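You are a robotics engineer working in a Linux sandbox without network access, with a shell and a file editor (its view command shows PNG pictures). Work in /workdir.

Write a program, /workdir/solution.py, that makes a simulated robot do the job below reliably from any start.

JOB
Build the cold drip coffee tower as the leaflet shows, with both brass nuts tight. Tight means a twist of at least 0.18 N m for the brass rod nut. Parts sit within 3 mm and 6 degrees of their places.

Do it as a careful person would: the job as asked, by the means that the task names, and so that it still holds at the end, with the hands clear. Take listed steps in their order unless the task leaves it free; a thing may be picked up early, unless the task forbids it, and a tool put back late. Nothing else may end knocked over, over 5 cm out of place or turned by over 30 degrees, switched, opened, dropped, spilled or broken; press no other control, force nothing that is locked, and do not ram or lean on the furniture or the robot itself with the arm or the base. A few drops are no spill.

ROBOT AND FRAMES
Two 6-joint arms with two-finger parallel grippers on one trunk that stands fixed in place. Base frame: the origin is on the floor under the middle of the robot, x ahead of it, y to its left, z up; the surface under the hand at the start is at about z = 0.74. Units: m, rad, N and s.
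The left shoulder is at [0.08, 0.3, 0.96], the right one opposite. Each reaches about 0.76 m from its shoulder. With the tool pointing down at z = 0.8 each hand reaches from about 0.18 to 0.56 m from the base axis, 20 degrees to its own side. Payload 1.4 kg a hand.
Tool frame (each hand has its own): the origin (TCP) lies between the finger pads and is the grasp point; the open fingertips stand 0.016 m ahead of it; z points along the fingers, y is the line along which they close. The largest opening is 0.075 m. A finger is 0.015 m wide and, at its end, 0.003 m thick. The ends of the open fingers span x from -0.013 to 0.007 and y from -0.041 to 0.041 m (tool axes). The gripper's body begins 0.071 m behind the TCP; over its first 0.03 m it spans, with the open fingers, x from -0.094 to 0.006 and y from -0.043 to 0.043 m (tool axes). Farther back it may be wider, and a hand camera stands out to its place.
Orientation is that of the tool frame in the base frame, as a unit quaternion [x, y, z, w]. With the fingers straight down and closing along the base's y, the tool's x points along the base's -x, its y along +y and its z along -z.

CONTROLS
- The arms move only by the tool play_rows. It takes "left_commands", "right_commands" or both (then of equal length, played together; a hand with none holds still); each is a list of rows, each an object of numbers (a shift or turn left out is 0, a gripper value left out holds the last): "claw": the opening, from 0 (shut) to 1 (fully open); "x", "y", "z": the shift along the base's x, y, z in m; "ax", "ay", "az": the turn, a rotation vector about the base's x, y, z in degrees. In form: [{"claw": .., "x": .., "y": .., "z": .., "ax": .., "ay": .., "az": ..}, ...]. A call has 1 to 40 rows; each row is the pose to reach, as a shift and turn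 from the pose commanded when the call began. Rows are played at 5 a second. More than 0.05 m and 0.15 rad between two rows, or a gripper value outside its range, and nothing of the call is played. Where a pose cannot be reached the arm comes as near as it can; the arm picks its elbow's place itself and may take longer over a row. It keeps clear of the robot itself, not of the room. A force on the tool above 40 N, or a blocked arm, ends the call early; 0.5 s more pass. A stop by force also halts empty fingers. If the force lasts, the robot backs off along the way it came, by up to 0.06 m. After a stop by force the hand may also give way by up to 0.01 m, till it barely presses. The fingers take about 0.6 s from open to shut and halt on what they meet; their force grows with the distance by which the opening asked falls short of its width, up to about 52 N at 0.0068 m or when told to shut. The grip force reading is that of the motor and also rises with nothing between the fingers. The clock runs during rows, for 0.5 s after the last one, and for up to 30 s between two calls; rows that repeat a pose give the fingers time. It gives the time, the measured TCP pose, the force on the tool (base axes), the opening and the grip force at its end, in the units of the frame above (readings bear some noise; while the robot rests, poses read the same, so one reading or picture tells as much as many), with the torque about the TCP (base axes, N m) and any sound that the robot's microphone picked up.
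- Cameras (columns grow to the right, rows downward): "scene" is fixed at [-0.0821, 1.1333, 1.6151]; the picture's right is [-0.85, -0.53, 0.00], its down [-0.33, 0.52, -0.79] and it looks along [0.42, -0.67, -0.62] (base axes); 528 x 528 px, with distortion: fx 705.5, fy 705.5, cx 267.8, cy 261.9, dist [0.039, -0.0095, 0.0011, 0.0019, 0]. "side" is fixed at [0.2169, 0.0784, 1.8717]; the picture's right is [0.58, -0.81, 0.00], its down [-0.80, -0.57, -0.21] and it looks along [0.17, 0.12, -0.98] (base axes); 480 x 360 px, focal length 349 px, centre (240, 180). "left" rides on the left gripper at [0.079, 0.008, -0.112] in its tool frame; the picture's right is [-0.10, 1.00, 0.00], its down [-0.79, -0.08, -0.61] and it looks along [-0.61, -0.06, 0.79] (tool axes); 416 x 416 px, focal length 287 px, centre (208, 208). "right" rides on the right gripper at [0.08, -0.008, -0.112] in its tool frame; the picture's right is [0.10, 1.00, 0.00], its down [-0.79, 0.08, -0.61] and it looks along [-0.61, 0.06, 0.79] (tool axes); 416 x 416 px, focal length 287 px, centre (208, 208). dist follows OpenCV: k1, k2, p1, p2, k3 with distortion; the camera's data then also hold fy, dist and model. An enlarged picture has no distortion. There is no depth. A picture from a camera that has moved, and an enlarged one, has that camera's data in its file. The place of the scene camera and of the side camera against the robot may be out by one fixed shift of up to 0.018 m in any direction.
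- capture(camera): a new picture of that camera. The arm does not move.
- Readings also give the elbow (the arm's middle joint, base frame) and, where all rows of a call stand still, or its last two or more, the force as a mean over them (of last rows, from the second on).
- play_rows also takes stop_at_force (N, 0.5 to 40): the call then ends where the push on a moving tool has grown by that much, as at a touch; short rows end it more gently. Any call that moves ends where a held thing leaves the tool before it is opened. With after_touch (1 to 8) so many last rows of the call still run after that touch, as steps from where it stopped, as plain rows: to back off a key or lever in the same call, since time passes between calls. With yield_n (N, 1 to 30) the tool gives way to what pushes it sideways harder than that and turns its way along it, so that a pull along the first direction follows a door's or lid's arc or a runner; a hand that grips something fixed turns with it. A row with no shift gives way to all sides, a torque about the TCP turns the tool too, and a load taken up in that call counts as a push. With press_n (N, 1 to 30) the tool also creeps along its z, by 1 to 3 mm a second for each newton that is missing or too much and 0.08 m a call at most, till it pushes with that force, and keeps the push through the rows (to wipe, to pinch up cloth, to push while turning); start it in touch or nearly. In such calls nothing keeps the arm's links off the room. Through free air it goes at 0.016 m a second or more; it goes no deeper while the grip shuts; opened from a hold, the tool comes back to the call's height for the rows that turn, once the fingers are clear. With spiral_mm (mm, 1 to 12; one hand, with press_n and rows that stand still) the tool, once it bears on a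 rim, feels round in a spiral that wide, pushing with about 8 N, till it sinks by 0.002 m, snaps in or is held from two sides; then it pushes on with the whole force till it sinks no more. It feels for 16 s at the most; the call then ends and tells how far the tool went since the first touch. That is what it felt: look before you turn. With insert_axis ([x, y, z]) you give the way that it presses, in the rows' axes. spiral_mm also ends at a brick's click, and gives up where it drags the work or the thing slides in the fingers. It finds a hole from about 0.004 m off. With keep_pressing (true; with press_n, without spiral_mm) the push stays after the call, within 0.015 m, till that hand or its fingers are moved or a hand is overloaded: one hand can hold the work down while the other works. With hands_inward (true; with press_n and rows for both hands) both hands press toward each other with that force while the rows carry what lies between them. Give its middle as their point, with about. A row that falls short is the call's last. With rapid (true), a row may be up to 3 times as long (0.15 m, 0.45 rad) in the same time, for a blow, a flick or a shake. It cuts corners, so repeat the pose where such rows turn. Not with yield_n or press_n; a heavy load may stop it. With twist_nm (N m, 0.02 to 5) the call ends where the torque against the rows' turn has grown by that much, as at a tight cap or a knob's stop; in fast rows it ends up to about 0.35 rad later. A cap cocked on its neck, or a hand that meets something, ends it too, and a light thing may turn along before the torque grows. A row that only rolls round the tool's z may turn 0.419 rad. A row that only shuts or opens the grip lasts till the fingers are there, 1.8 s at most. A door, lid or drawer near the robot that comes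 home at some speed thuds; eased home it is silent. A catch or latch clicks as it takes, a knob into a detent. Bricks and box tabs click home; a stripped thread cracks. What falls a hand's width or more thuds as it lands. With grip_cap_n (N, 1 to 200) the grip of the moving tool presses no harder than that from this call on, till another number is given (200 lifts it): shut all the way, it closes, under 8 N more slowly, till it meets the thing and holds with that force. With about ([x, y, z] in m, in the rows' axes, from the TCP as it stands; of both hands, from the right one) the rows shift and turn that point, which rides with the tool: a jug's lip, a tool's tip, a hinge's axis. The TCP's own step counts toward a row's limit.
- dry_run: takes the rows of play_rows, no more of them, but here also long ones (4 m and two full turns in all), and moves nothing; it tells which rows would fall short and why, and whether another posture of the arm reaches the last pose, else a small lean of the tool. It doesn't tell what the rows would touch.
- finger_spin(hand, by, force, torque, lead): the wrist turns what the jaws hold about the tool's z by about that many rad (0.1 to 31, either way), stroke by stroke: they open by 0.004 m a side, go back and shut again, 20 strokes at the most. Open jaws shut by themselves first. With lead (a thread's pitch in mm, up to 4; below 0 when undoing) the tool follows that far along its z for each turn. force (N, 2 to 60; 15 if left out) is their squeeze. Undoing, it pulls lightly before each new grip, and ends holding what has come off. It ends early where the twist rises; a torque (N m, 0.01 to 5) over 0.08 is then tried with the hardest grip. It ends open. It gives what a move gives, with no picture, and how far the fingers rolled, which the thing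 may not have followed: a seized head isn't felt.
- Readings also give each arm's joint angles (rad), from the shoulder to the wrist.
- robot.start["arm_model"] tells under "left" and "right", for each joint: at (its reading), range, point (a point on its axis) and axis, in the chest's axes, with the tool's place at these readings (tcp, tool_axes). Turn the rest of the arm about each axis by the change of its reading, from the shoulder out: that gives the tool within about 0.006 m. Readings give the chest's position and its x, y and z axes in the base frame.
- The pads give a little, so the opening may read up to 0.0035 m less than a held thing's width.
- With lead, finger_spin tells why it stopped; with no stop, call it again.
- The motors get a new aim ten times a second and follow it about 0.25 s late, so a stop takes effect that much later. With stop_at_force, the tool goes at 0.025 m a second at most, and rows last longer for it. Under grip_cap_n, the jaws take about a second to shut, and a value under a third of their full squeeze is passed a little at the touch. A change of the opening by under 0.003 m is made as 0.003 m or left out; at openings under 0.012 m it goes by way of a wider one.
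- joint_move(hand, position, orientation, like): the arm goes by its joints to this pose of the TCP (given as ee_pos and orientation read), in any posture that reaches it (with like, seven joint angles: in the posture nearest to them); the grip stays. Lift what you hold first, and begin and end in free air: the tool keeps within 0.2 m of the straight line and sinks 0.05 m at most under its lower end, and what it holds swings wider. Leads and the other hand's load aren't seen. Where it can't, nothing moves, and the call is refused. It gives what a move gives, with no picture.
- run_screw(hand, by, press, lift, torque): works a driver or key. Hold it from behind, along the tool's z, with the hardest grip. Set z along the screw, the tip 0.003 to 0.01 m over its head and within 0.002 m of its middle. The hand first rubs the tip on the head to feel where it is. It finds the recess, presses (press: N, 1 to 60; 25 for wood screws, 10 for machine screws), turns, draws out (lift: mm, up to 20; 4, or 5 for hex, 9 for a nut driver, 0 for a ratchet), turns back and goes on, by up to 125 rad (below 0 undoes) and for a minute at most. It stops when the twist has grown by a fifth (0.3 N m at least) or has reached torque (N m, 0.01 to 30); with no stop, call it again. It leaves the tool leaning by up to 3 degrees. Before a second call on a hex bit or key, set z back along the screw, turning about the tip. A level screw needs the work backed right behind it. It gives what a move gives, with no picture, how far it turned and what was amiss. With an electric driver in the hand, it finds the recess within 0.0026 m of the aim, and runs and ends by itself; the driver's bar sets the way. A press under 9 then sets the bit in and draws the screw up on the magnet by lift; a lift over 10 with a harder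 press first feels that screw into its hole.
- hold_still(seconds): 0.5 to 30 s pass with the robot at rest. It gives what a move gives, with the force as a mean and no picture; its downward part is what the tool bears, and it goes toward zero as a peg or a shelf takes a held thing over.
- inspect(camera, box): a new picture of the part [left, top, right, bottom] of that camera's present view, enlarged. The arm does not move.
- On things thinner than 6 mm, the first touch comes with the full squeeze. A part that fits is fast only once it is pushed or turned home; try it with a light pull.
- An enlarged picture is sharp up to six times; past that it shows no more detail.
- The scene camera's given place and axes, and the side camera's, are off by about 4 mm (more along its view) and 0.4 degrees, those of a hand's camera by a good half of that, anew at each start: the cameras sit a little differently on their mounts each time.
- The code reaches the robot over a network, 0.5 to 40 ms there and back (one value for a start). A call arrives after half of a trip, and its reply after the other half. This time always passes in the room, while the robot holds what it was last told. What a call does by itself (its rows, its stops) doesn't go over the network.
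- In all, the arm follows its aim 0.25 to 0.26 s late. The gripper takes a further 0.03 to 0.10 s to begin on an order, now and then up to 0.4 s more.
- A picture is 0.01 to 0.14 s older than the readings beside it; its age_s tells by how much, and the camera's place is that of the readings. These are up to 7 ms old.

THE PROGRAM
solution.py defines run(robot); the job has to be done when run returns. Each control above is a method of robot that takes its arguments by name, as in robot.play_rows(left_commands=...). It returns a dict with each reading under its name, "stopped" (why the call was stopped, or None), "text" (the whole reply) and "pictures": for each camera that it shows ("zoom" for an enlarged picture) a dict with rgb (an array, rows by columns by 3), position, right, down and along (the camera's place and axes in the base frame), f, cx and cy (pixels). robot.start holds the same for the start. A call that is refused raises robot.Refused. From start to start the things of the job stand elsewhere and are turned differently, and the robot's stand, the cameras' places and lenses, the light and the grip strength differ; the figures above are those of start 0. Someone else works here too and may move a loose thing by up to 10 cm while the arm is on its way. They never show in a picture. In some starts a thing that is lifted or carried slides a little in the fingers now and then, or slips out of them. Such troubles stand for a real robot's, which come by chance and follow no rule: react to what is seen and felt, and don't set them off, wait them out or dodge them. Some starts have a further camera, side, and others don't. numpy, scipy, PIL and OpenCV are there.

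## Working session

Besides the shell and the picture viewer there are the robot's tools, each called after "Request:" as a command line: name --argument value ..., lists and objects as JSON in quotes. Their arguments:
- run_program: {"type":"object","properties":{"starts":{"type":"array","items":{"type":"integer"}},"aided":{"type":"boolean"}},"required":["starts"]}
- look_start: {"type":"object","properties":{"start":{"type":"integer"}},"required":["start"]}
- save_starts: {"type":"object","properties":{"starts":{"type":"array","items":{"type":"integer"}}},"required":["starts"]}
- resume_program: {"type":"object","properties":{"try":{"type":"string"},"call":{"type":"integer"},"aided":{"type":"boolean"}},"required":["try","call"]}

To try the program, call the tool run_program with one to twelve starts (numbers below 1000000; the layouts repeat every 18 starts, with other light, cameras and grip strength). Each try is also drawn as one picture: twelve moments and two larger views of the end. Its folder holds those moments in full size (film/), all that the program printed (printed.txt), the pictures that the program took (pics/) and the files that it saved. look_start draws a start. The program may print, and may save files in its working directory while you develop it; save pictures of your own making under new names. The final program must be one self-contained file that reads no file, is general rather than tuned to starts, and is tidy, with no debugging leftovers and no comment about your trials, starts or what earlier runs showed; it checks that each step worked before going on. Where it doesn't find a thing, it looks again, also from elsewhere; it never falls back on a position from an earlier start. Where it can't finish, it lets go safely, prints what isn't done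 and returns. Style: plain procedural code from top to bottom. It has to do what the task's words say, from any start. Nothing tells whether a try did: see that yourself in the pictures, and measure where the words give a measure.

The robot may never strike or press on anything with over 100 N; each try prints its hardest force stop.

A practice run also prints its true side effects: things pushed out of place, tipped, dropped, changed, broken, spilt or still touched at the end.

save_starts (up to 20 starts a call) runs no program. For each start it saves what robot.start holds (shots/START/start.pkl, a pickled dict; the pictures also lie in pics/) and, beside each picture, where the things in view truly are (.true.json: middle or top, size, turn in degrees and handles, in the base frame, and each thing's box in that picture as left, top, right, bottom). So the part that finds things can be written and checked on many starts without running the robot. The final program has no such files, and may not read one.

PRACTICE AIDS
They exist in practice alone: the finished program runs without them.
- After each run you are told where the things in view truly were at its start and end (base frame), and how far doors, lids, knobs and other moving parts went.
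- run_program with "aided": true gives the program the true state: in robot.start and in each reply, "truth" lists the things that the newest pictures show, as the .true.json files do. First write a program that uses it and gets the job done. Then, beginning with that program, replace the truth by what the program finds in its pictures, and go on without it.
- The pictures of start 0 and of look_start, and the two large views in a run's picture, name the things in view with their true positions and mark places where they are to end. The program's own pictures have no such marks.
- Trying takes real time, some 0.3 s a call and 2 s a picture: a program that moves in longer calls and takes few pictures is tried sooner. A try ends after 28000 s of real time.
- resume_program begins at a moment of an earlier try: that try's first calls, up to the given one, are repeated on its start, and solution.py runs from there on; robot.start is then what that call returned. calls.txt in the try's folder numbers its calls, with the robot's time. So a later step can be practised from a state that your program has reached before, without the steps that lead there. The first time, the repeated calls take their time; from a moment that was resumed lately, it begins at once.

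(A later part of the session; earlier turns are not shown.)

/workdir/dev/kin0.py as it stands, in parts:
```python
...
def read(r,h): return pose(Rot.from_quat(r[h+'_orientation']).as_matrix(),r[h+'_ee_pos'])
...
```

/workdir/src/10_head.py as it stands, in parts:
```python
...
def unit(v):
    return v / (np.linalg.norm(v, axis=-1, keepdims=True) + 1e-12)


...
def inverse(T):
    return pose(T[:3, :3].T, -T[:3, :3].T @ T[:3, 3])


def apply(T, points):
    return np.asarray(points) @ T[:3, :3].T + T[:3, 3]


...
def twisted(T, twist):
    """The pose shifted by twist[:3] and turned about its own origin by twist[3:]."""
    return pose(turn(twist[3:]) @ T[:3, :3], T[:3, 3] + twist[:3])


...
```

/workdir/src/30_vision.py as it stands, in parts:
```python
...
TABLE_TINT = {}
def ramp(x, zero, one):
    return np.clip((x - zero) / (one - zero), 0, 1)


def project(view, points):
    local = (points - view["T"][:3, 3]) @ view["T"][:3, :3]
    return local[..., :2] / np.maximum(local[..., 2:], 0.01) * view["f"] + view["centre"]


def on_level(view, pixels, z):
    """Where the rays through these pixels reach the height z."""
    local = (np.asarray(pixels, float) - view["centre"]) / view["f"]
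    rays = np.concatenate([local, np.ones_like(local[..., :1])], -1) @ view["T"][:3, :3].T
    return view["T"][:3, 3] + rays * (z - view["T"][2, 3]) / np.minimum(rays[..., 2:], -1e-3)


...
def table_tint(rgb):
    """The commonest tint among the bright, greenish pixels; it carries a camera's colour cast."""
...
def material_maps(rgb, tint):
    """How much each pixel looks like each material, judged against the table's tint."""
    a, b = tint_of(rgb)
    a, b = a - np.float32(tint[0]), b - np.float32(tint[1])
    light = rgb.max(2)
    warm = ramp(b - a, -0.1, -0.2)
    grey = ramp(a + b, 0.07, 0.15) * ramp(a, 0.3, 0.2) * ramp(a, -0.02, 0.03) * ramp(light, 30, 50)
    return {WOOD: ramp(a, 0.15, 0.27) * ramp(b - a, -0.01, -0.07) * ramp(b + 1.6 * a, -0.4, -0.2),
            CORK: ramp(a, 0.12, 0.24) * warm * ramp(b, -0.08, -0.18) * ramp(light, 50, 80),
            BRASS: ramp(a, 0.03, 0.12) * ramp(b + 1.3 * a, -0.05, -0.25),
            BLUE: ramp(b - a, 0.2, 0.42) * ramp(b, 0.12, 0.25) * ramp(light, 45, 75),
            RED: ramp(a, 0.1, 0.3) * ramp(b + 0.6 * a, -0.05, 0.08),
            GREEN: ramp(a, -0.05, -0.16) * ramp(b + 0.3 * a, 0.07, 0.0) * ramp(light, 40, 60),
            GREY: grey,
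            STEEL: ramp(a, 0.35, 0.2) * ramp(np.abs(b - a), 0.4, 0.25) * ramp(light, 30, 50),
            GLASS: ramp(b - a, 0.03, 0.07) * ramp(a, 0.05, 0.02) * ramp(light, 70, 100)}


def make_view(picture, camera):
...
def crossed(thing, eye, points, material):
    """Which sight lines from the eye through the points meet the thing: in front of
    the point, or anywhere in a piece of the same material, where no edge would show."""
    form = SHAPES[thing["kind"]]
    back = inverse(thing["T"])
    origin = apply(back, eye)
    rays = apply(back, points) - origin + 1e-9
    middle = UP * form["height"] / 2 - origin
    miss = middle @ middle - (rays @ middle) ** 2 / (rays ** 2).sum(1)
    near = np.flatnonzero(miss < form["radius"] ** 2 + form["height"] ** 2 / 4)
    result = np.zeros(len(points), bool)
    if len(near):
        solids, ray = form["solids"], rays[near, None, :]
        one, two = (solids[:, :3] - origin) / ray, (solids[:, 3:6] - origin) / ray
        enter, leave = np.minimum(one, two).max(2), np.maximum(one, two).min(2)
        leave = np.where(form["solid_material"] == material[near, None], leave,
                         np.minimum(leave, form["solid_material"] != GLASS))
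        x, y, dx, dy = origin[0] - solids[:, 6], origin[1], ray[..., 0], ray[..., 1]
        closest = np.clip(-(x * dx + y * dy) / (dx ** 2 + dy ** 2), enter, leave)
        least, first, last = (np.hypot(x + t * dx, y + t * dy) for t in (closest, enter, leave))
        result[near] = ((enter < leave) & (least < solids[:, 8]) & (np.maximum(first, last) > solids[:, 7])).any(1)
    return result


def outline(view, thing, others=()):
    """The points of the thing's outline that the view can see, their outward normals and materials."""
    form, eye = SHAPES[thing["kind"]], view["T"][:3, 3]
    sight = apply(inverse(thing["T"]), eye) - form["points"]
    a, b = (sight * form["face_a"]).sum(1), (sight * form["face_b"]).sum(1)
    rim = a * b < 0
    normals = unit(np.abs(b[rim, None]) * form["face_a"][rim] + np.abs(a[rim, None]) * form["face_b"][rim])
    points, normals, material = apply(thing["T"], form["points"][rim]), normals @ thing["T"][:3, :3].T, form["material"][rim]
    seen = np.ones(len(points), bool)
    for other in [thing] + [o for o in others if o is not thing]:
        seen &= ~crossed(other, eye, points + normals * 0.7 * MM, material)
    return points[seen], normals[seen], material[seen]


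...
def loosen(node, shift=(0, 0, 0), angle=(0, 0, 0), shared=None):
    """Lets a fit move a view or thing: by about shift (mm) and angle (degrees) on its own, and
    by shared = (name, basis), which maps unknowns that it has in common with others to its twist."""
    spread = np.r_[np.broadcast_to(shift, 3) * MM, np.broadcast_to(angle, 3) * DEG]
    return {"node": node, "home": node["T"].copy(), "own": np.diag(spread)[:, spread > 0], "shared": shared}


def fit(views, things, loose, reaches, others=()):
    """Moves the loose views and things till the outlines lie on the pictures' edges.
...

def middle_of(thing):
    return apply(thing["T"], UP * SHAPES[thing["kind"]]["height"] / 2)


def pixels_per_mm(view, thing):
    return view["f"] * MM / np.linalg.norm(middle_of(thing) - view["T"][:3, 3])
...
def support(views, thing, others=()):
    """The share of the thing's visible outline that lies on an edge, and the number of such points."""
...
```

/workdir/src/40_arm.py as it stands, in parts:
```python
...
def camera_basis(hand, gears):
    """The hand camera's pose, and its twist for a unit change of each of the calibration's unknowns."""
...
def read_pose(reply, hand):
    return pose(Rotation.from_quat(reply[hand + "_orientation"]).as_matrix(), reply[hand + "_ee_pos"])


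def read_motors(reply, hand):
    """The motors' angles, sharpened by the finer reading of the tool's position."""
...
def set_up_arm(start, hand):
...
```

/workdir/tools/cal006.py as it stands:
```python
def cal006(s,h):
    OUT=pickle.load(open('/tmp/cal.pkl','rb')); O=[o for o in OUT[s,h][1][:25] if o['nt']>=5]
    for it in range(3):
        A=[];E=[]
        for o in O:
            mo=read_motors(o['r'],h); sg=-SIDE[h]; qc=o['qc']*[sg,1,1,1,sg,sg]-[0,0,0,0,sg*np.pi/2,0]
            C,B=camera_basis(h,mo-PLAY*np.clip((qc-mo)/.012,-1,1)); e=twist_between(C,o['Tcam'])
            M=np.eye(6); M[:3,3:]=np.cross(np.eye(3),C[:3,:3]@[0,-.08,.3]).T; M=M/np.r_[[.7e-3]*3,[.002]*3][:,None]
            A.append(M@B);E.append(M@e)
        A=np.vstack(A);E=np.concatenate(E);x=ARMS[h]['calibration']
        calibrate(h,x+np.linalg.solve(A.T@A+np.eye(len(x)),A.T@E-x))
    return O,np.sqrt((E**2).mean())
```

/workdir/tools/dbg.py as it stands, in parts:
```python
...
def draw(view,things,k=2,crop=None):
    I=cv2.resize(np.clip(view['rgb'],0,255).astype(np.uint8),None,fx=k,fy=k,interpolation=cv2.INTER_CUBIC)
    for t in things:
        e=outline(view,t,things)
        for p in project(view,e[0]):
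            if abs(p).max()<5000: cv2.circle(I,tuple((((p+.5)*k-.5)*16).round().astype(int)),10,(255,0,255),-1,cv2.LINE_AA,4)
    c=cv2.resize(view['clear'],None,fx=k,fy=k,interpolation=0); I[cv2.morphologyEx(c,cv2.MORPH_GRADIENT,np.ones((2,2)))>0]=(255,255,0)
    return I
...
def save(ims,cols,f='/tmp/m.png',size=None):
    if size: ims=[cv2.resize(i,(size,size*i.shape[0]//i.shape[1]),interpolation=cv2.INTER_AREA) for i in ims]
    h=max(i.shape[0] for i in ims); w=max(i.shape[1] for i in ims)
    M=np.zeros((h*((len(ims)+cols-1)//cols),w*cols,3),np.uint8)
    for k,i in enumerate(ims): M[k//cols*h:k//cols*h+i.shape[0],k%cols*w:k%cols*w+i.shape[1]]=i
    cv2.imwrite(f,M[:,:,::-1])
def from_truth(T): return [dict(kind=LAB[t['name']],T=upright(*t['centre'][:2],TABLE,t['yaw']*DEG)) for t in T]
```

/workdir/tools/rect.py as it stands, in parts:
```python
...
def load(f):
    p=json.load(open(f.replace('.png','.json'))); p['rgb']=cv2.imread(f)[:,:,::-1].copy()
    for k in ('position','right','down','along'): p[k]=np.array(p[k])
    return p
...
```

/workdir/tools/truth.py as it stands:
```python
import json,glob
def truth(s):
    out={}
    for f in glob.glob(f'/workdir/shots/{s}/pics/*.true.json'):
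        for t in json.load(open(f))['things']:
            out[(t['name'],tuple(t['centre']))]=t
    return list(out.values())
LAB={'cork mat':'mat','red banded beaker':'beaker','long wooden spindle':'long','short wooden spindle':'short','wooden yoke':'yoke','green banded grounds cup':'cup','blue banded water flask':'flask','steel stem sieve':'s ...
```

```bash
cd /workdir; cat > src/20_shapes.py <<'E'
# ---------------------------------------------------------------- shapes of the things
# A piece is a list of edge samples (point, the normals of its two faces), a list of solids (a box
# cut to a hollow cylinder: low corner, high corner, x, inner and outer radius) and a material.
# Sizes are given in mm. A thing is a dict with its kind and the pose T of its foot.

WOOD, CORK, BRASS, BLUE, RED, GREEN, GREY, STEEL, GLASS, DARK = range(10)
ROD_X = 70 * MM
ROD_TOP = 200 * MM
LEAFLET_SLANT = 150 / 260


def lathe(profile, material, x=0.0):
    """A turned piece from its closed, anticlockwise (radius, height) profile."""
    points = np.array(profile, float)
    steps = np.roll(points, -1, 0) - points
    normals = unit(np.c_[steps[:, 1], -steps[:, 0]])
    facets = 72 if points[:, 0].max() > 20 else 36
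    angles = np.arange(facets) * 2 * np.pi / facets
    half = np.pi / facets

    def swept(rz, lag=0.0):
        return np.c_[rz[0] * np.cos(angles + lag), rz[0] * np.sin(angles + lag), np.full(facets, rz[1])]

    edges, solids = [], []
    for i, (point, step) in enumerate(zip(points, steps)):
        if point[0] > 0 and normals[i - 1] @ step < 0:
            ring = np.c_[swept(point), swept(normals[i - 1]), swept(normals[i])]
            edges.append(ring[::1 if point[0] > 8 else 3])
        radius = min(point[0], point[0] + step[0])
        if radius > 0:
            count = int(abs(step[1]) / 2.5)
            for k in range(count):
                edges.append(np.c_[swept(point + step * (k + 0.5) / count),
                                   swept(normals[i], -half), swept(normals[i], half)])
            if step[1] > 0:
                solids.append([x - radius, -radius, point[1], x + radius, radius, point[1] + step[1],
                               x, points[:, 0].min(), radius])
    edges = np.vstack(edges)
    edges[:, 0] += x
    return edges, np.array(solids), material


def block(low, high, material, axes=(0, 1, 2), bore=(0.0, 0.0)):
    """A box with its edges along the given axes, and an upright bore (x, radius)."""
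    corners = np.array([low, high], float)
    edges = []
    for a in axes:
        b, c = (a + 1) % 3, (a + 2) % 3
        for along in np.arange(low[a] + 3, high[a] - 2, 3.0):
            for i, j in ((0, 0), (0, 1), (1, 0), (1, 1)):
                row = np.zeros(9)
                row[[a, b, c, 3 + b, 6 + c]] = along, corners[i, b], corners[j, c], 2 * i - 1, 2 * j - 1
                edges.append(row)
    return np.array(edges), np.array([[*low, *high, *bore, 1000.0]]), material


def sheet(corners, spacing, material, solids=()):
    """The rim of a thin, nearly flat piece, along the open line through its corners."""
    corners = np.array(corners, float)
    normal = unit(np.cross(corners, np.roll(corners, -1, 0)).sum(0))
    edges = []
    for a, b in zip(corners, corners[1:]):
        outward = 0.01 * unit(np.cross(b - a, normal))
        count = max(2, int(np.linalg.norm(b - a) / spacing))
        edges += [np.r_[a + (b - a) * (k + 0.5) / count, outward + normal, outward - normal] for k in range(count)]
    return np.array(edges), np.array(solids).reshape(-1, 9), material


def tube(inner, outer, low, high, material, bevel=0.0, x=0.0):
    top = [(outer, high - bevel), (outer - bevel, high)] if bevel else [(outer, high)]
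    return lathe([(inner, low), (outer, low), *top, (inner, high)], material, x)


def spindle(h):
    return lathe([(4.6, 0), (13, 0), (13, 7), (9.3, 11), (10.2, h / 2), (9.3, h - 11), (13, h - 7), (13, h),
                  (4.6, h)], WOOD)


def vessel(radius, height, band, colour, neck):
    return shape(radius, height, tube(radius, radius + 0.3, band, band + 4.4, colour),
                 tube(radius - 2, radius, 15, height, GLASS), tube(0, neck, 0, 15, GLASS))


def fingertip(side):
    corners = [(-24, 37.5, -10), (-15, 37.5, 2.5), (-2.5, 37.5, 15.5), (6.5, 37.5, 15.5), (6.5, 39.8, 15.5),
               (7, 43.8, -10)]
    return sheet(np.array(corners) * [1, side, 1], 0.7, DARK)


def shape(radius, height, *pieces):
    edges = np.vstack([p[0] for p in pieces])
    return {"radius": radius * MM, "height": height * MM, "pieces": [p[0][:, :3] * MM for p in pieces],
            "points": edges[:, :3] * MM, "face_a": edges[:, 3:6], "face_b": edges[:, 6:9],
            "material": np.concatenate([np.full(len(p[0]), p[2]) for p in pieces]),
            "solids": np.vstack([p[1] for p in pieces]) * MM,
            "solid_material": np.concatenate([np.full(len(p[1]), p[2]) for p in pieces])}


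SHAPES = {
    "leaflet": shape(290, 260,
                     sheet([(0, -212, 2), (0, 212, 2), (150, 212, 260), (150, -212, 260), (0, -212, 2)], 8, GREY,
                           [0, -212, 2, 6, 212, 260, 0, 0, 1000]),
                     sheet([(10, 212, 2), (190, 212, 2), (190, -212, 2), (10, -212, 2)], 16, GREY,
                           [0, -212, 0, 190, 212, 2, 0, 0, 1000])),
    "base": shape(107, 200, block((-95, -50, 0), (95, 50, 18), GREY), tube(30, 34, 18, 22, BRASS, 1),
                  tube(0, 4, 18, 200, STEEL, 1.5, 70), tube(0, 4, 18, 200, STEEL, 1.5, -70)),
    "mat": shape(29, 9, tube(0, 29, 0, 9, CORK, 1.5)),
    "beaker": vessel(28, 65, 49.5, RED, 28),
    "long": shape(13, 88, spindle(88)),
    "short": shape(13, 62, spindle(62)),
    "yoke": shape(85, 10, tube(21, 34, 0, 10, WOOD, 0.8),
                  tube(4.7, 15, 0, 10, WOOD, 0.8, 70), tube(4.7, 15, 0, 10, WOOD, 0.8, -70),
                  block((27, -15, 0), (70, 15, 9.7), WOOD, (0,), (70, 4.7)),
                  block((-70, -15, 0), (-27, 15, 9.7), WOOD, (0,), (-70, 4.7))),
    "cup": vessel(27, 56, 41, GREEN, 20),
    "sieve": shape(16, 43, tube(0, 16, 0, 3, GREY), tube(0, 2, 3, 29, STEEL), tube(0, 6, 29, 43, STEEL, 2.5)),
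    "spreader": shape(28, 14, tube(0, 28, 5, 14, GREY), tube(0, 23, 0, 5, GREY)),
    "nut": shape(13, 16, lathe([(0, 0), (11.5, 0), (12.7, 1.5), (12.7, 13), (10.5, 16), (0, 16)], BRASS)),
    "flask": vessel(28, 86, 69.4, BLUE, 20),
    "valve": shape(16, 104, tube(0, 16, 0, 11, BLUE), tube(0, 3, 11, 82, STEEL), tube(0, 6, 82, 104, BLUE, 2.5)),
    "lid": shape(29, 15, tube(8.7, 29, 5.5, 15, WOOD, 1.8), tube(8.7, 24, 0, 5.5, WOOD)),
    "fingertips": shape(50, 16, fingertip(1), fingertip(-1)),
}


def among_solids(thing, points):
    """Points in the axes of a thing's solids; the leaflet's slant with its board."""
    local = apply(inverse(thing["T"]), points)
    if thing["kind"] == "leaflet":
        local[..., 0] -= LEAFLET_SLANT * local[..., 2]
    return local


def gap(thing, centres, radii):
    """The distance of each ball from the thing; it is exact only up to 4 cm."""
    form, local = SHAPES[thing["kind"]], among_solids(thing, centres)
    solids = form["solids"]
    result = np.maximum(solids[:, :3].min(0) - local, local - solids[:, 3:6].max(0)).max(-1)
    near = result - radii < 0.04
    if near.any():
        p = local[near][:, None]
        box = np.maximum(solids[:, :3] - p, p - solids[:, 3:6])
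        r = np.hypot(p[..., 0] - solids[:, 6], p[..., 1])
        flat = np.maximum(box[..., :2].max(-1), np.maximum(r - solids[:, 8], solids[:, 7] - r))
        both = np.maximum(flat, box[..., 2])
        result[near] = np.where(both < 0, both, np.hypot(flat.clip(0), box[..., 2].clip(0))).min(1)
    return result - radii


def middle_of(thing):
    return apply(thing["T"], UP * SHAPES[thing["kind"]]["height"] / 2)


def without(things, *left_out):
    return [thing for thing in things if not any(thing is other for other in left_out)]


E
python3 - <<'E'
import re
f='/workdir/src/30_vision.py'; s=open(f).read()
s=s.replace('''    back = inverse(thing["T"])
    origin = apply(back, eye)
    rays = apply(back, points) - origin + 1e-9
''','''    origin = among_solids(thing, eye)
    rays = among_solids(thing, points) - origin + 1e-9
''').replace("    if len(near):\n        solids, ray","    if len(near) and len(form[\"solids\"]):\n        solids, ray")
s=s.replace('''def middle_of(thing):
    return apply(thing["T"], UP * SHAPES[thing["kind"]]["height"] / 2)


''','')
s=s.replace("for other in [thing] + [o for o in others if o is not thing]:","for other in [thing] + without(others, thing):")
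s=s.replace("ramp(light, 70, 100)}","ramp(light, 70, 100),\n            DARK: ramp(light, 220, 70)}")
open(f,'w').write(s)
E
cat > /tmp/a.py <<'E'
exec(open('/workdir/tools/dbg.py').read())
ims=[]
for h in HANDS:
    O=[]
    for s in range(18):
        S=pickle.load(open(f'shots/{s}/start.pkl','rb')); TABLE_TINT[h]=(0,0)
        v=make_view(S['pictures'][h],h); v['T']=inverse(read_pose(S,h))@v['T']
        t=dict(kind='fingertips',T=np.eye(4))
        fit([v],[t],[loosen(t,6)],(6,6,4,3,2,1.5,1.5))
        O.append(np.r_[t['T'][:3,3]/MM,support([v],t)[0]])
        if s<5: ims.append(draw(v,[t],3)[440:660,270:1000])
    O=np.array(O); print(O.T); print(O[O[:,3]>.7].mean(0),O[O[:,3]>.7].std(0))
save(ims,2)
for s in (7,13,3):
    L=pickle.load(open(f'runs/006_start{s}/log.pkl','rb'))
    print(L['views'][0].keys())
E
python3 /tmp/a.py
```

```text
[[-2.45 -3.31 -1.25  2.28  0.99 -0.04 -1.9  -1.25  1.12 -2.47 -0.36 -4.65  3.32 -0.44  5.17 -1.08  0.12  0.03]
 [ 0.11 -2.58 -0.19 -0.03  2.51  3.09  2.53  1.47  1.21  0.4   2.47  0.97  2.59  1.46  0.67  1.86  0.21  2.33]
 [ 1.74  0.38 -0.18 -3.96 -0.38  1.64  2.05  3.48 -0.7   2.9  -2.3   3.22 -2.01  2.25 -1.86  0.02 -0.74 -2.68]
 [ 0.73  0.68  0.7   0.72  0.57  0.93  0.66  0.87  0.54  0.61  0.89  0.88  0.98  0.93  0.64  0.99  0.78  0.8 ]]
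[-0.48  1.36  0.04  0.85] [1.95 1.09 2.34 0.1 ]
[[-1.35 -2.4   0.94 -2.36  1.11 -1.4  -0.13 -3.26  0.03 -3.72  3.69 -3.75  0.47  1.13 -1.67  2.01 -0.48 -0.68]
 [-0.99  0.95  1.52 -0.11  1.38  0.99  0.05  1.82  1.07  2.16 -2.02  0.74  3.74  0.71 -0.14 -0.95  2.24 -1.73]
 [ 0.1   1.62  0.43 -1.44 -2.41  3.46  0.74  0.13 -0.14  4.38 -4.74  2.56  2.04  1.78  5.17 -2.34 -0.08 -0.57]
 [ 0.93  0.89  0.72  0.92  0.91  0.74  0.72  0.88  0.81  0.8   0.68  0.96  0.66  0.96  0.87  0.96  0.96  0.96]]
[-1.    0.61  0.84  0.88] [1.74 1.13 2.14 0.09]
dict_keys(['h', 'r', 'qc', 'pic'])
dict_keys(['h', 'r', 'qc', 'pic'])
dict_keys(['h', 'r', 'qc', 'pic'])
```

View /tmp/m.png

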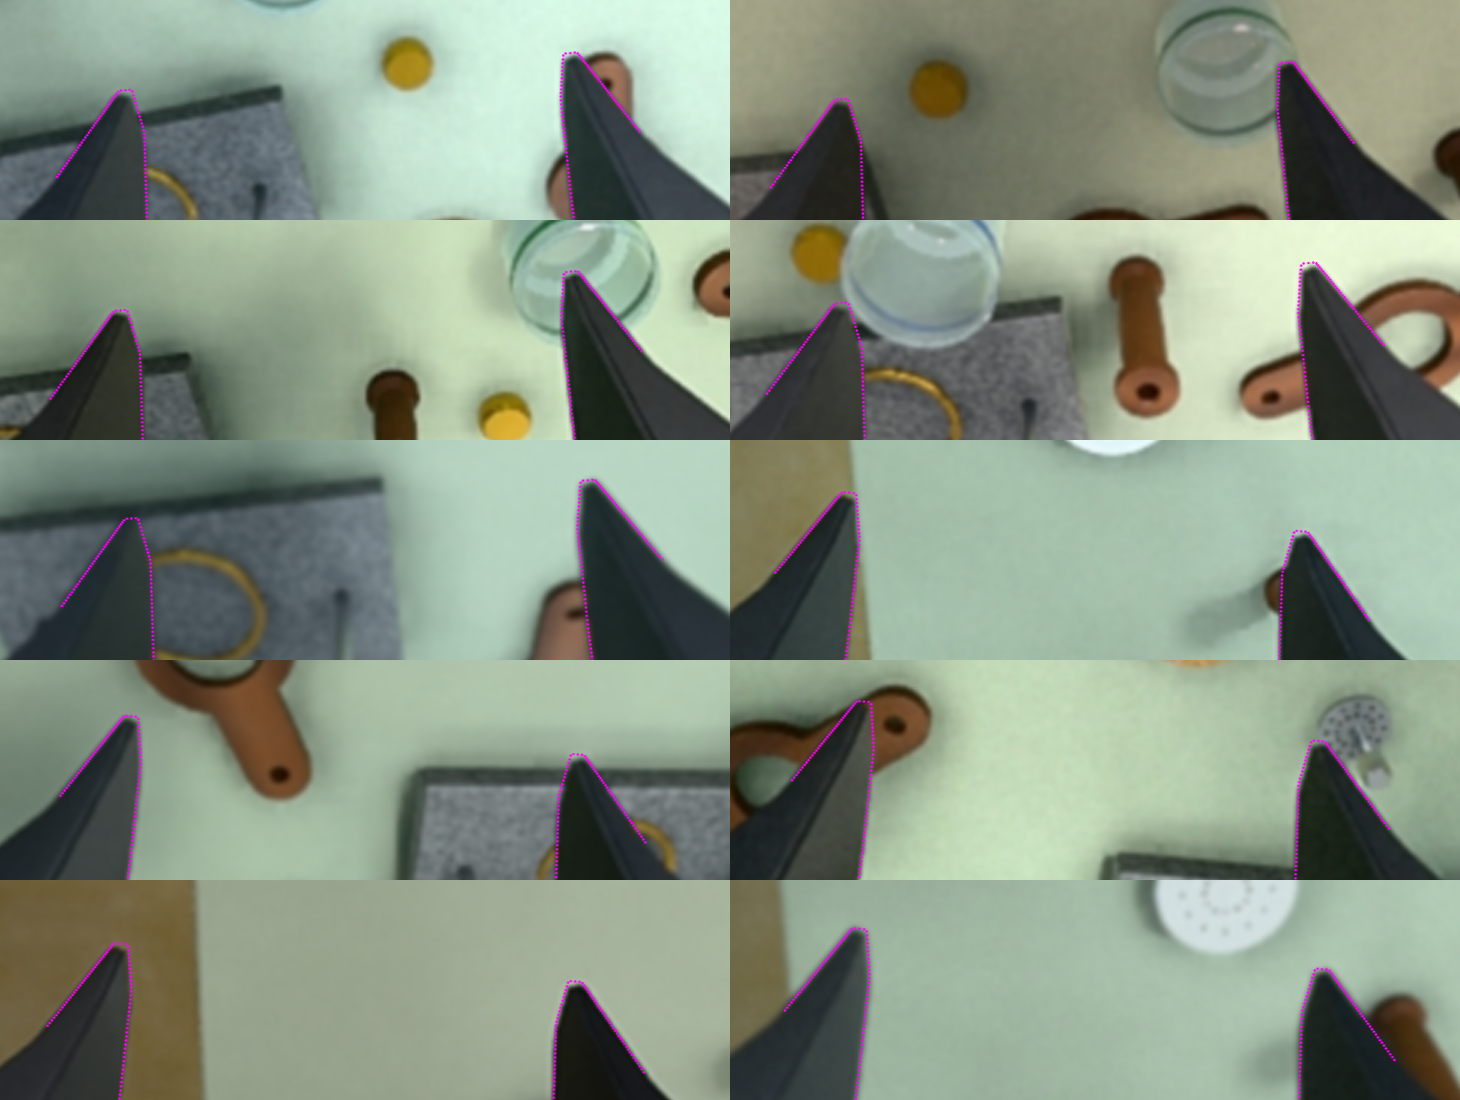

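```bash
cd /workdir; sed -i 's/corners = \[(-24, 37.5, -10), (-15, 37.5, 2.5), (-2.5, 37.5, 15.5), (6.5, 37.5, 15.5), (6.5, 39.8, 15.5),/corners = [(-24.7, 37.5, -9.6), (-15.7, 37.5, 2.9), (-3.2, 37.5, 15.7), (5.8, 37.5, 15.7), (5.8, 39.8, 15.7),/; s/(7, 43.8, -10)\]/(6.3, 43.8, -9.6)]/' src/20_shapes.py
cat > /tmp/a.py <<'E'
exec(open('/workdir/tools/dbg.py').read())
np.set_printoptions(precision=1,formatter={'float':lambda x:'%6.1f'%x})
L=pickle.load(open(f'runs/006_start7/log.pkl','rb'))
for h in HANDS: TABLE_TINT[h]=(0,0); set_up_arm(L['start'],h)
print(L['small'][0].keys())
prev=None
for o in L['small'][:22]:
    h=o['h']; mo=read_motors(o['r'],h); sg=-SIDE[h]; qc=o['qc']*[sg,1,1,1,sg,sg]-[0,0,0,0,sg*np.pi/2,0]
    if prev is not None: print((qc-prev[1])*1e3,(mo-prev[0])*1e3,(qc-mo)*1e3)
    prev=mo,qc
for s in (7,13,3):
  L=pickle.load(open(f'runs/006_start{s}/log.pkl','rb'))
  for h in HANDS:
    set_up_arm(L['start'],h); D=[];prev=None
    for o in L['views']:
        if o['h']!=h: continue
        mo=read_motors(o['r'],h); sg=-SIDE[h]; qc=o['qc']*[sg,1,1,1,sg,sg]-[0,0,0,0,sg*np.pi/2,0]
        if prev is not None: D.append(np.where(abs(mo-prev)>.02,(qc-mo)*1e3,np.nan))
        prev=mo
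    D=np.array(D); P=np.where(D>0,D,np.nan);N=np.where(D<0,D,np.nan)
    print(s,h[0],np.nanmean(P,0),np.nanstd(P,0),np.nanmean(N,0),np.nanstd(N,0))
E
python3 /tmp/a.py
```

```text
dict_keys(['h', 'r', 'qc', 'pic'])
[  15.8  -10.0  -29.2   16.7   26.1   21.1] [   6.1   -1.8  -10.0   -0.2    3.4    2.9] [   8.7   -8.3  -16.5    8.6   21.1   19.1]
[   3.9   -8.9   21.1    9.8   -8.5   -8.0] [   1.0    1.8   -3.6    2.6   -0.5    0.1] [  11.6  -19.0    8.2   15.8   13.1   11.0]
[ -21.4   37.4  -30.7    2.5  -30.9    5.4] [  -5.5   -0.3   -5.2    4.1   -4.8   -0.1] [  -4.4   18.7  -17.3   14.3  -13.0   16.5]
[   0.5  -41.5    1.9  -14.7   11.9  -15.4] [  -0.1   -1.4   -4.6    0.9    2.1   -0.0] [  -3.8  -21.3  -10.8   -1.3   -3.2    1.1]
[   2.5   -0.2   27.4  -12.0  -19.0   -1.9] [   2.2   -0.1   -0.2   -0.2   -2.6    0.2] [  -3.5  -21.5   16.9  -13.1  -19.7   -0.9]
[   9.2   -3.0  -17.8    5.7   13.1    1.0] [   3.3    0.3    0.3    0.2    0.3   -0.1] [   2.4  -24.8   -1.3   -7.6   -6.9    0.1]
[  11.4   49.7  -25.7   27.2  -10.0  -21.8] [   9.5    1.1   -8.1   -0.5    0.2   -2.0] [   4.2   23.7  -18.9   20.1  -17.1  -19.6]
[  -9.3  -49.2   15.5  -23.7    9.9   25.7] [  -3.4    2.3   -5.7    4.1    0.2    1.9] [  -1.6  -27.8    2.3   -7.7   -7.3    4.1]
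[  -3.7    5.5  -11.0   10.3   11.2   15.1] [  -1.3   -0.4   -1.3   -0.1    1.7    5.1] [  -4.0  -21.9   -7.4    2.7    2.2   14.2]
[ -10.1   36.2   27.5  -11.2  -26.2  -30.1] [  -1.6    1.9   14.2   -1.7   -2.2    0.0] [ -12.5   12.4    5.8   -6.8  -21.8  -16.0]
[  -2.0  -35.1   -7.1   -0.0   15.7   28.7] [  -3.2   -1.1    1.7    2.0    0.1    4.0] [ -11.4  -21.6   -3.0   -8.9   -6.2    8.7]
[  23.2   19.7   11.3    1.9  -20.1   -4.0] [   6.9    0.8    1.7   -1.4   -5.0   -0.1] [   5.0   -2.6    6.6   -5.6  -21.3    4.8]
[   0.9   26.2   -8.7   -8.1   32.9  -27.6] [  -0.2    2.2    2.5   -2.4    2.1   -9.0] [   6.1   21.4   -4.5  -11.3    9.5  -13.8]
[ -20.0  -10.5   -8.8   24.0    5.8   22.9] [  -6.2    3.2   -2.2    2.4    2.1   -0.1] [  -7.7    7.7  -11.1   10.2   13.2    9.1]
[   6.4  -15.1    2.1   18.1    4.6  -14.9] [   0.4   -0.8    0.0    4.1   -0.2   -1.9] [  -1.7   -6.6   -9.0   24.3   18.0   -3.9]
[  15.4  -24.1   -8.4    5.3  -30.2  -14.9] [   6.3   -0.9   -2.3   11.3   -4.1   -3.0] [   7.5  -29.9  -15.1   18.2   -8.0  -15.8]
[   5.9   43.5   11.5  -23.3   -3.1   25.6] [   0.9    1.9    1.9   -0.1    0.1   -0.0] [  12.5   11.7   -5.5   -5.0  -11.2    9.8]
[ -13.0  -29.6   -1.0    7.0   29.8    1.6] [  -4.1   -1.5   -1.7   -0.1    4.5    1.9] [   3.6  -16.4   -4.8    2.1   14.0    9.5]
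[  -1.2   14.3   22.8    6.5  -17.4  -28.4] [  -1.1    0.7   16.1   -0.4   -2.4   -3.9] [   3.4   -2.9    1.8    9.0   -0.9  -15.0]
[   5.5  -27.0   -8.2  -30.7   -2.0   11.2] [   3.3   -1.3   -2.1   -5.0    0.3   -2.1] [   5.7  -28.5   -4.3  -16.7   -3.3   -1.6]
[   5.4   44.7    7.7   12.0  -19.2  -16.5] [   1.4    0.1    3.5   -7.6   -4.2   -4.9] [   9.7   16.1   -0.2    3.0  -18.4  -13.2]
7 l [   9.3   23.7   16.3   20.2   23.1   20.9] [   3.2    9.4    5.6    3.6    2.8    4.2] [  -8.3  -24.5  -23.7  -21.4  -22.5  -20.2] [   2.3    7.9   11.1    4.3    3.0    4.2]
7 r [   7.8   23.5   17.5   21.1   19.5   22.4] [   4.8    7.9    7.3    4.5    2.7    4.8] [  -8.9  -26.0  -21.7  -27.8  -18.5  -22.1] [   2.1   10.6   12.5    6.3    3.1    4.5]
13 l [   8.0   23.3   15.7   22.7   25.5   16.8] [   2.6    7.4    3.3    1.6    3.3    4.7] [  -7.7  -23.0  -22.8  -25.3  -23.7  -17.0] [   2.6    7.2    6.8    3.4    3.6    3.4]
13 r [  11.3   25.8   13.6   23.6   24.1   20.2] [   3.3    6.3    4.7    4.7    3.0    5.2] [ -10.5  -22.4  -25.8  -24.8  -22.8  -18.1] [   2.7    6.5    8.0    5.0    1.7    4.4]
3 l [   7.6   21.8   14.9   26.6   21.7   18.2] [   2.3    5.9    5.0    4.2    2.1    2.7] [  -7.3  -24.2  -20.5  -27.0  -20.1  -16.3] [   1.2    6.6    8.2    2.8    3.0    3.6]
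3 r [  10.6   26.2   17.1   22.0   19.1   19.4] [   1.4    7.3    2.3    6.3    3.1    3.2] [  -8.2  -25.1  -24.6  -26.3  -17.5  -16.6] [   1.4    9.2   11.3    3.5    2.2    3.8]
```

```bash
cd /workdir; sed -n '/^def run/,$p' runs/005_start7/solution.py; sed -n '/^def run/,$p' runs/006_start7/solution.py | tail -32; head -c 3500 runs/005_start7/printed.txt
```

```text
def run(robot):
    rng=np.random.default_rng(0)
    M={h:model(robot.start,h) for h in ('left','right')}
    jm(robot,'left',tool([.52,.3,1.03],0,30)); r=jm(robot,'right',tool([.42,-.3,.95],0,10))
    band=np.array([10,25,20,20,18,17])*1e-3
    out=[]
    for k in range(120):
        kw={};rec={}
        for h in M:
            q=qest(M[h],r,h)
            u=band*rng.uniform(.5,1.5,6)*rng.choice([-1,1],6)
            if k<40: seq=[0,1]
            elif k<80: seq=[0,1,0]
            else: seq=[0,.6,.7,.8,.9,1]
            kw[h+'_commands']=[row(CMD[h],fk(M[h],q+u*s)) for s in seq]
            CMD[h]=fk(M[h],q+u*seq[-1]); rec[h]=(q,u,q+u*seq[-1])
        r=robot.play_rows(**kw)
        out.append({h:rec[h]+(qest(M[h],r,h),np.r_[r[h+'_force'],r[h+'_torque']]) for h in M})
    robot.start.pop('pictures')
    pickle.dump((robot.start,out),open('log.pkl','wb'))
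        CMD[h]=read(robot.start,h); go(robot,h,shift(CMD[h],[0,0,1.03-CMD[h][2,3]]))
        r=jm(robot,h,tool([.12,.58*SG[h],1.03],78*SG[h],15))
    for c in ('scene','side'):
        H,W=robot.start['pictures'][c]['rgb'].shape[:2]
        out['tiles'][c]=[robot.inspect(camera=c,box=[W//3*i,H//3*j,W//3*(i+1),H//3*(j+1)])['pictures']['zoom'] for j in range(3) for i in range(3)]
    def joint_go(h,q1):
        q0,_=ik(M[h],CMD[h],qq(r,h)); n=int(np.abs(q1-q0).sum()/.09)+2
        path=[fk(M[h],q0+(q1-q0)*k/n) for k in range(1,n+1)]
        for a in range(0,n,40):
            rr=robot.play_rows(**{h+'_commands':[row(CMD[h],T) for T in path[a:a+40]]}); CMD[h]=path[a:a+40][-1]
        return rr
    for h in M:
        s=SG[h]; m=M[h]; poses=[]
        while len(poses)<24:
            az=rng.uniform(-60,30); rad=rng.uniform(.2,.52); z=rng.uniform(1.0,1.12)
            if len(poses)>=18: az=rng.uniform(12,35); z=rng.uniform(.88,.95); rad=rng.uniform(.36,.58)
            tilt=rng.uniform(-5,35); head=np.clip(az,-40,0)+rng.uniform(-50,35)
            T=tool([.06+rad*np.cos(np.radians(az)),s*(.3+rad*np.sin(np.radians(az))),z],s*head,tilt)
            q,ok=ik(m,T,m['at'])
            if ok and (np.abs(q[:,None]-m['rng']).min()>.06): poses.append((len(poses)>=18,az,q))
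        poses.sort(key=lambda a:(a[0],a[1]))
        for _,_,q in poses:
            r=joint_go(h,q)
            out['views'].append(dict(h=h,r=r,qc=q,pic=robot.capture(camera=h)['pictures'][h]))
        r=joint_go(h,ik(m,tool([.42,.3*s,1.02],-20*s,10),m['at'])[0])
        band=np.array([10,25,20,20,18,17])*1e-3
        for k in range(30):
            q=qest(m,r,h); u=band*rng.uniform(-1.5,1.5,6)*(k>0)
            r=go(robot,h,fk(m,q+u))
            out['small'].append(dict(h=h,r=r,qc=q+u,pic=robot.capture(camera=h)['pictures'][h]))
        r=jm(robot,h,tool([.25,.45*s,1.03],40*s,15))
    pickle.dump(out,open('log.pkl','wb'))
```

```bash
cd /workdir; cat >> tools/dbg.py <<'E'
def plot(series,w=300,h=240,title='',line=False):
    I=np.full((h,w,3),255,np.uint8); X=np.concatenate([np.asarray(s[0],float) for s in series]);Y=np.concatenate([np.asarray(s[1],float) for s in series])
    x0,x1,y0,y1=X.min(),X.max()+1e-9,Y.min(),Y.max()+1e-9
    f=lambda x,y:(int(8+(x-x0)/(x1-x0)*(w-16)),int(h-8-(y-y0)/(y1-y0)*(h-30)))
    cv2.line(I,f(x0,0),f(x1,0),(200,200,200));cv2.line(I,f(0,y0),f(0,y1),(200,200,200)); cv2.rectangle(I,(0,0),(w-1,h-1),(0,0,0))
    for s,c in zip(series,[(255,0,0),(0,150,0),(0,0,255),(0,0,0),(200,0,200),(0,170,170)]*9):
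        P=[f(x,y) for x,y in zip(*s)]
        for p in P: cv2.circle(I,p,2,c,-1)
        if line: cv2.polylines(I,[np.array(P,np.int32)],False,c)
    cv2.putText(I,'%s x%.3g..%.3g y%.3g..%.3g'%(title,x0,x1,y0,y1),(3,12),0,.38,(0,0,0)); return I
E
cat > /tmp/a.py <<'E'
exec(open('/workdir/tools/dbg.py').read())
ims=[]
for s,h in ((7,'left'),(7,'right'),(12,'left')):
    st,out=pickle.load(open(f'runs/005_start{s}/log.pkl','rb'))
    q,u,a,q1,F=(np.array([o[h][i] for o in out]) for i in range(5))
    for j in range(6):
        ims.append(plot([(u[k:k+40,j]*1e3,(q1-q)[k:k+40,j]*1e3) for k in (1,41,81)],title=f'{s}{h[0]} j{j}'))
save(ims,6)
E
python3 /tmp/a.py
```

```text
(no output)
```

View /tmp/m.png

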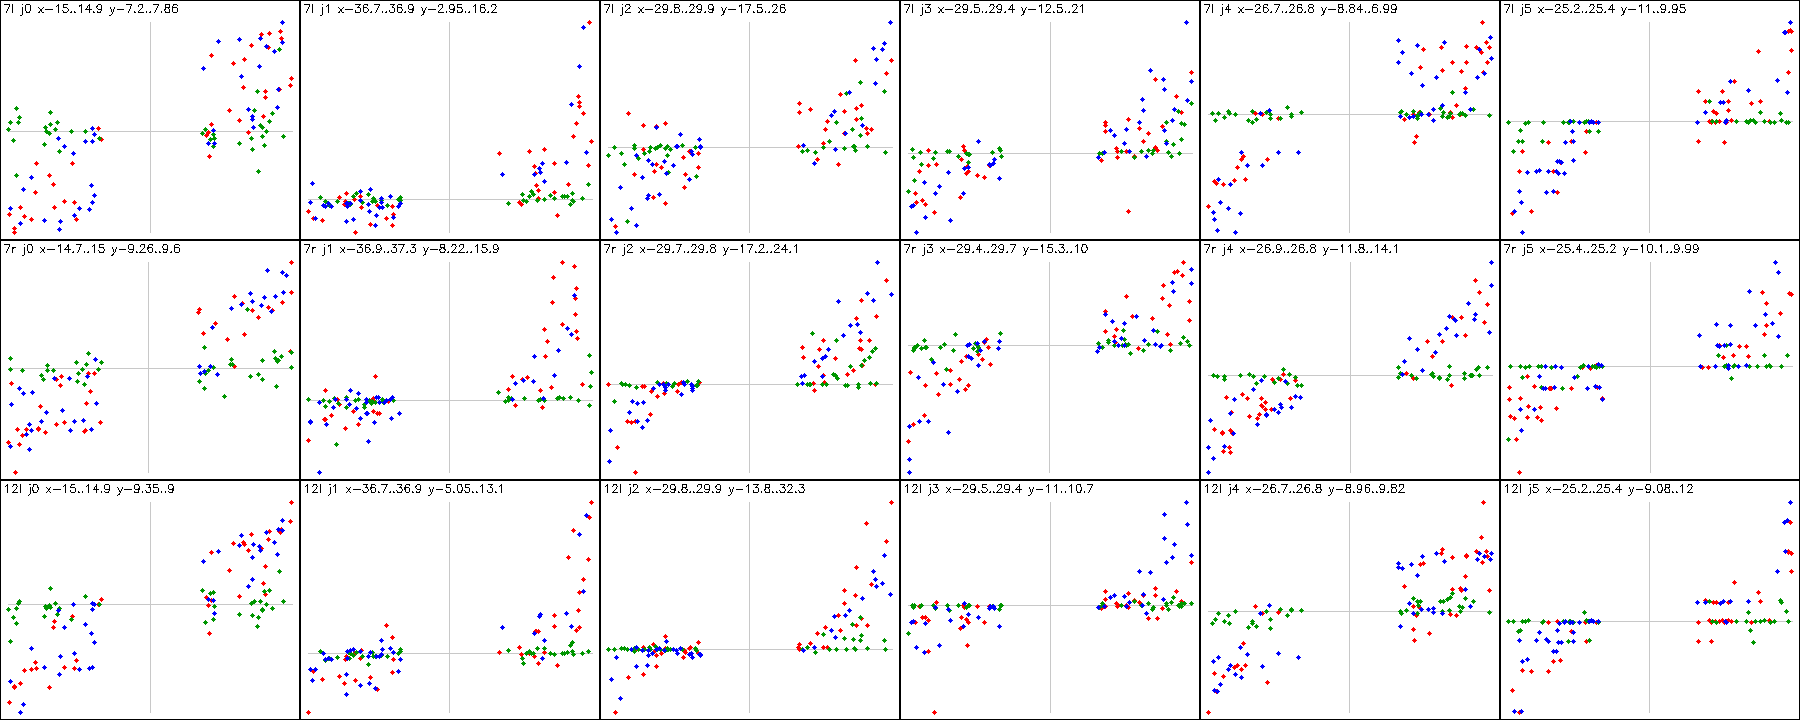

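```bash
cd /workdir; cat > /tmp/a.py <<'E'
exec(open('/workdir/tools/dbg.py').read()); exec(open('/workdir/tools/cal006.py').read())
ims=[]
for s in (7,13,3):
  L=pickle.load(open(f'runs/006_start{s}/log.pkl','rb'))
  for h in HANDS:
    TABLE_TINT[h]=table_tint(L['start']['pictures'][h]['rgb']); set_up_arm(L['start'],h); cal006(s,h)
    things=from_truth(L['start']['truth']) 
    O=[o for o in L['small'] if o['h']==h]; sg=-SIDE[h]
    mo=np.array([read_motors(o['r'],h) for o in O]); qc=np.array([o['qc']*[sg,1,1,1,sg,sg]-[0,0,0,0,sg*np.pi/2,0] for o in O])
    g0=cv2.cvtColor(O[0]['pic']['rgb'],cv2.COLOR_RGB2GRAY); mask=np.zeros_like(g0); mask[10:150,10:-10]=1; mask[150:280,150:265]=1
    p0=cv2.goodFeaturesToTrack(cv2.GaussianBlur(g0,(0,0),1),30,.1,12,mask=mask)
    v=make_view(O[0]['pic'],h); C,B=camera_basis(h,mo[0]); v['T']=C; X=on_level(v,p0[:,0],.76); J=[]
    for j in range(6):
        v['T']=twisted(C,B[:,j]/SPREAD[j]*1e-3); J.append((project(v,X)-p0[:,0]).ravel())
    J=np.array(J).T; Y=[]
    for o in O:
        g=cv2.cvtColor(o['pic']['rgb'],cv2.COLOR_RGB2GRAY); g=np.clip(g*(g0.mean()/g.mean()),0,255).astype(np.uint8)
        Y.append((cv2.calcOpticalFlowPyrLK(g0,g,p0,None,winSize=(17,17))[0]-p0).ravel())
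    Y=np.array(Y); d=(qc-mo)*1e3; R=Y-(mo*1e3)@J.T; R-=np.median(R,0)
    out=[f'{s}{h[0]} n{len(p0)} raw %.2f'%np.median(abs(R))]
    for name,fs in (('sign',[np.tanh(d/1)]),('t4',[np.tanh(d/4)]),('both',[np.tanh(d/1.5),d/20])):
        A=np.concatenate([(f-f.mean(0))[:,None,:]*J[None] for f in fs],2).reshape(-1,6*len(fs)); r=(R-R.mean(0)).ravel(); w=np.ones(len(r))
        for _ in range(5):
            x=np.linalg.solve((A.T*w)@A+.05*np.eye(A.shape[1]),(A.T*w)@r); e=r-A@x; w=1/(1+(e/.3)**2)
        out.append(f'{name} {-x.round(1)} %.2f'%np.median(abs(e)))
    print(*out)
E
python3 /tmp/a.py
```

```text
7l n30 raw 0.75 sign [2.8 1.5 0.3 0.7 1.7 1.1] 0.62 t4 [3.4 1.5 0.5 0.8 2.3 1.4] 0.57 both [ 1.1  0.8  0.1 -0.6 -0.9  0.9  4.8  0.7  0.9  2.3  4.8  1.3] 0.48
7r n17 raw 0.59 sign [2.7 1.  0.6 1.1 2.2 0.9] 0.31 t4 [3.1 1.1 0.7 1.2 2.2 1.1] 0.28 both [ 1.6  0.3 -0.2 -0.3  1.1  0.6  3.3  1.   1.3  1.6  1.7  0.6] 0.24
13l n30 raw 0.77 sign [ 2.2  1.   0.8  0.6  1.  -0.6] 1.00 t4 [ 2.8  1.1  0.8  0.6  1.3 -0.8] 0.89 both [ 1.2  0.7  0.1 -0.2  0.  -0.5  4.3  0.2  0.8  1.3  2.6  0.5] 0.83
13r n12 raw 0.57 sign [2.8 0.8 0.1 0.3 2.2 0.8] 0.30 t4 [3.3 0.8 0.1 0.7 2.1 1.3] 0.25 both [ 1.5  0.1 -0.6 -0.  -0.8 -0.6  4.8  0.7  1.1  0.9  4.5  2.4] 0.18
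3l n29 raw 0.58 sign [3.5 0.9 0.5 0.6 2.1 0.7] 0.49 t4 [4.3 0.9 0.6 0.8 2.4 0.4] 0.41 both [ 1.8  0.6 -0.2  0.4  0.2  0.5  6.3  0.3  1.3  0.7  3.   0.1] 0.39
3r n18 raw 0.56 sign [2.9 1.  0.4 0.8 2.  1.4] 0.29 t4 [3.4 1.1 0.4 1.  2.1 1.5] 0.25 both [ 1.3  0.2  0.   0.1  0.3 -0.4  5.1  1.   0.7  1.   2.8  3.1] 0.18
```

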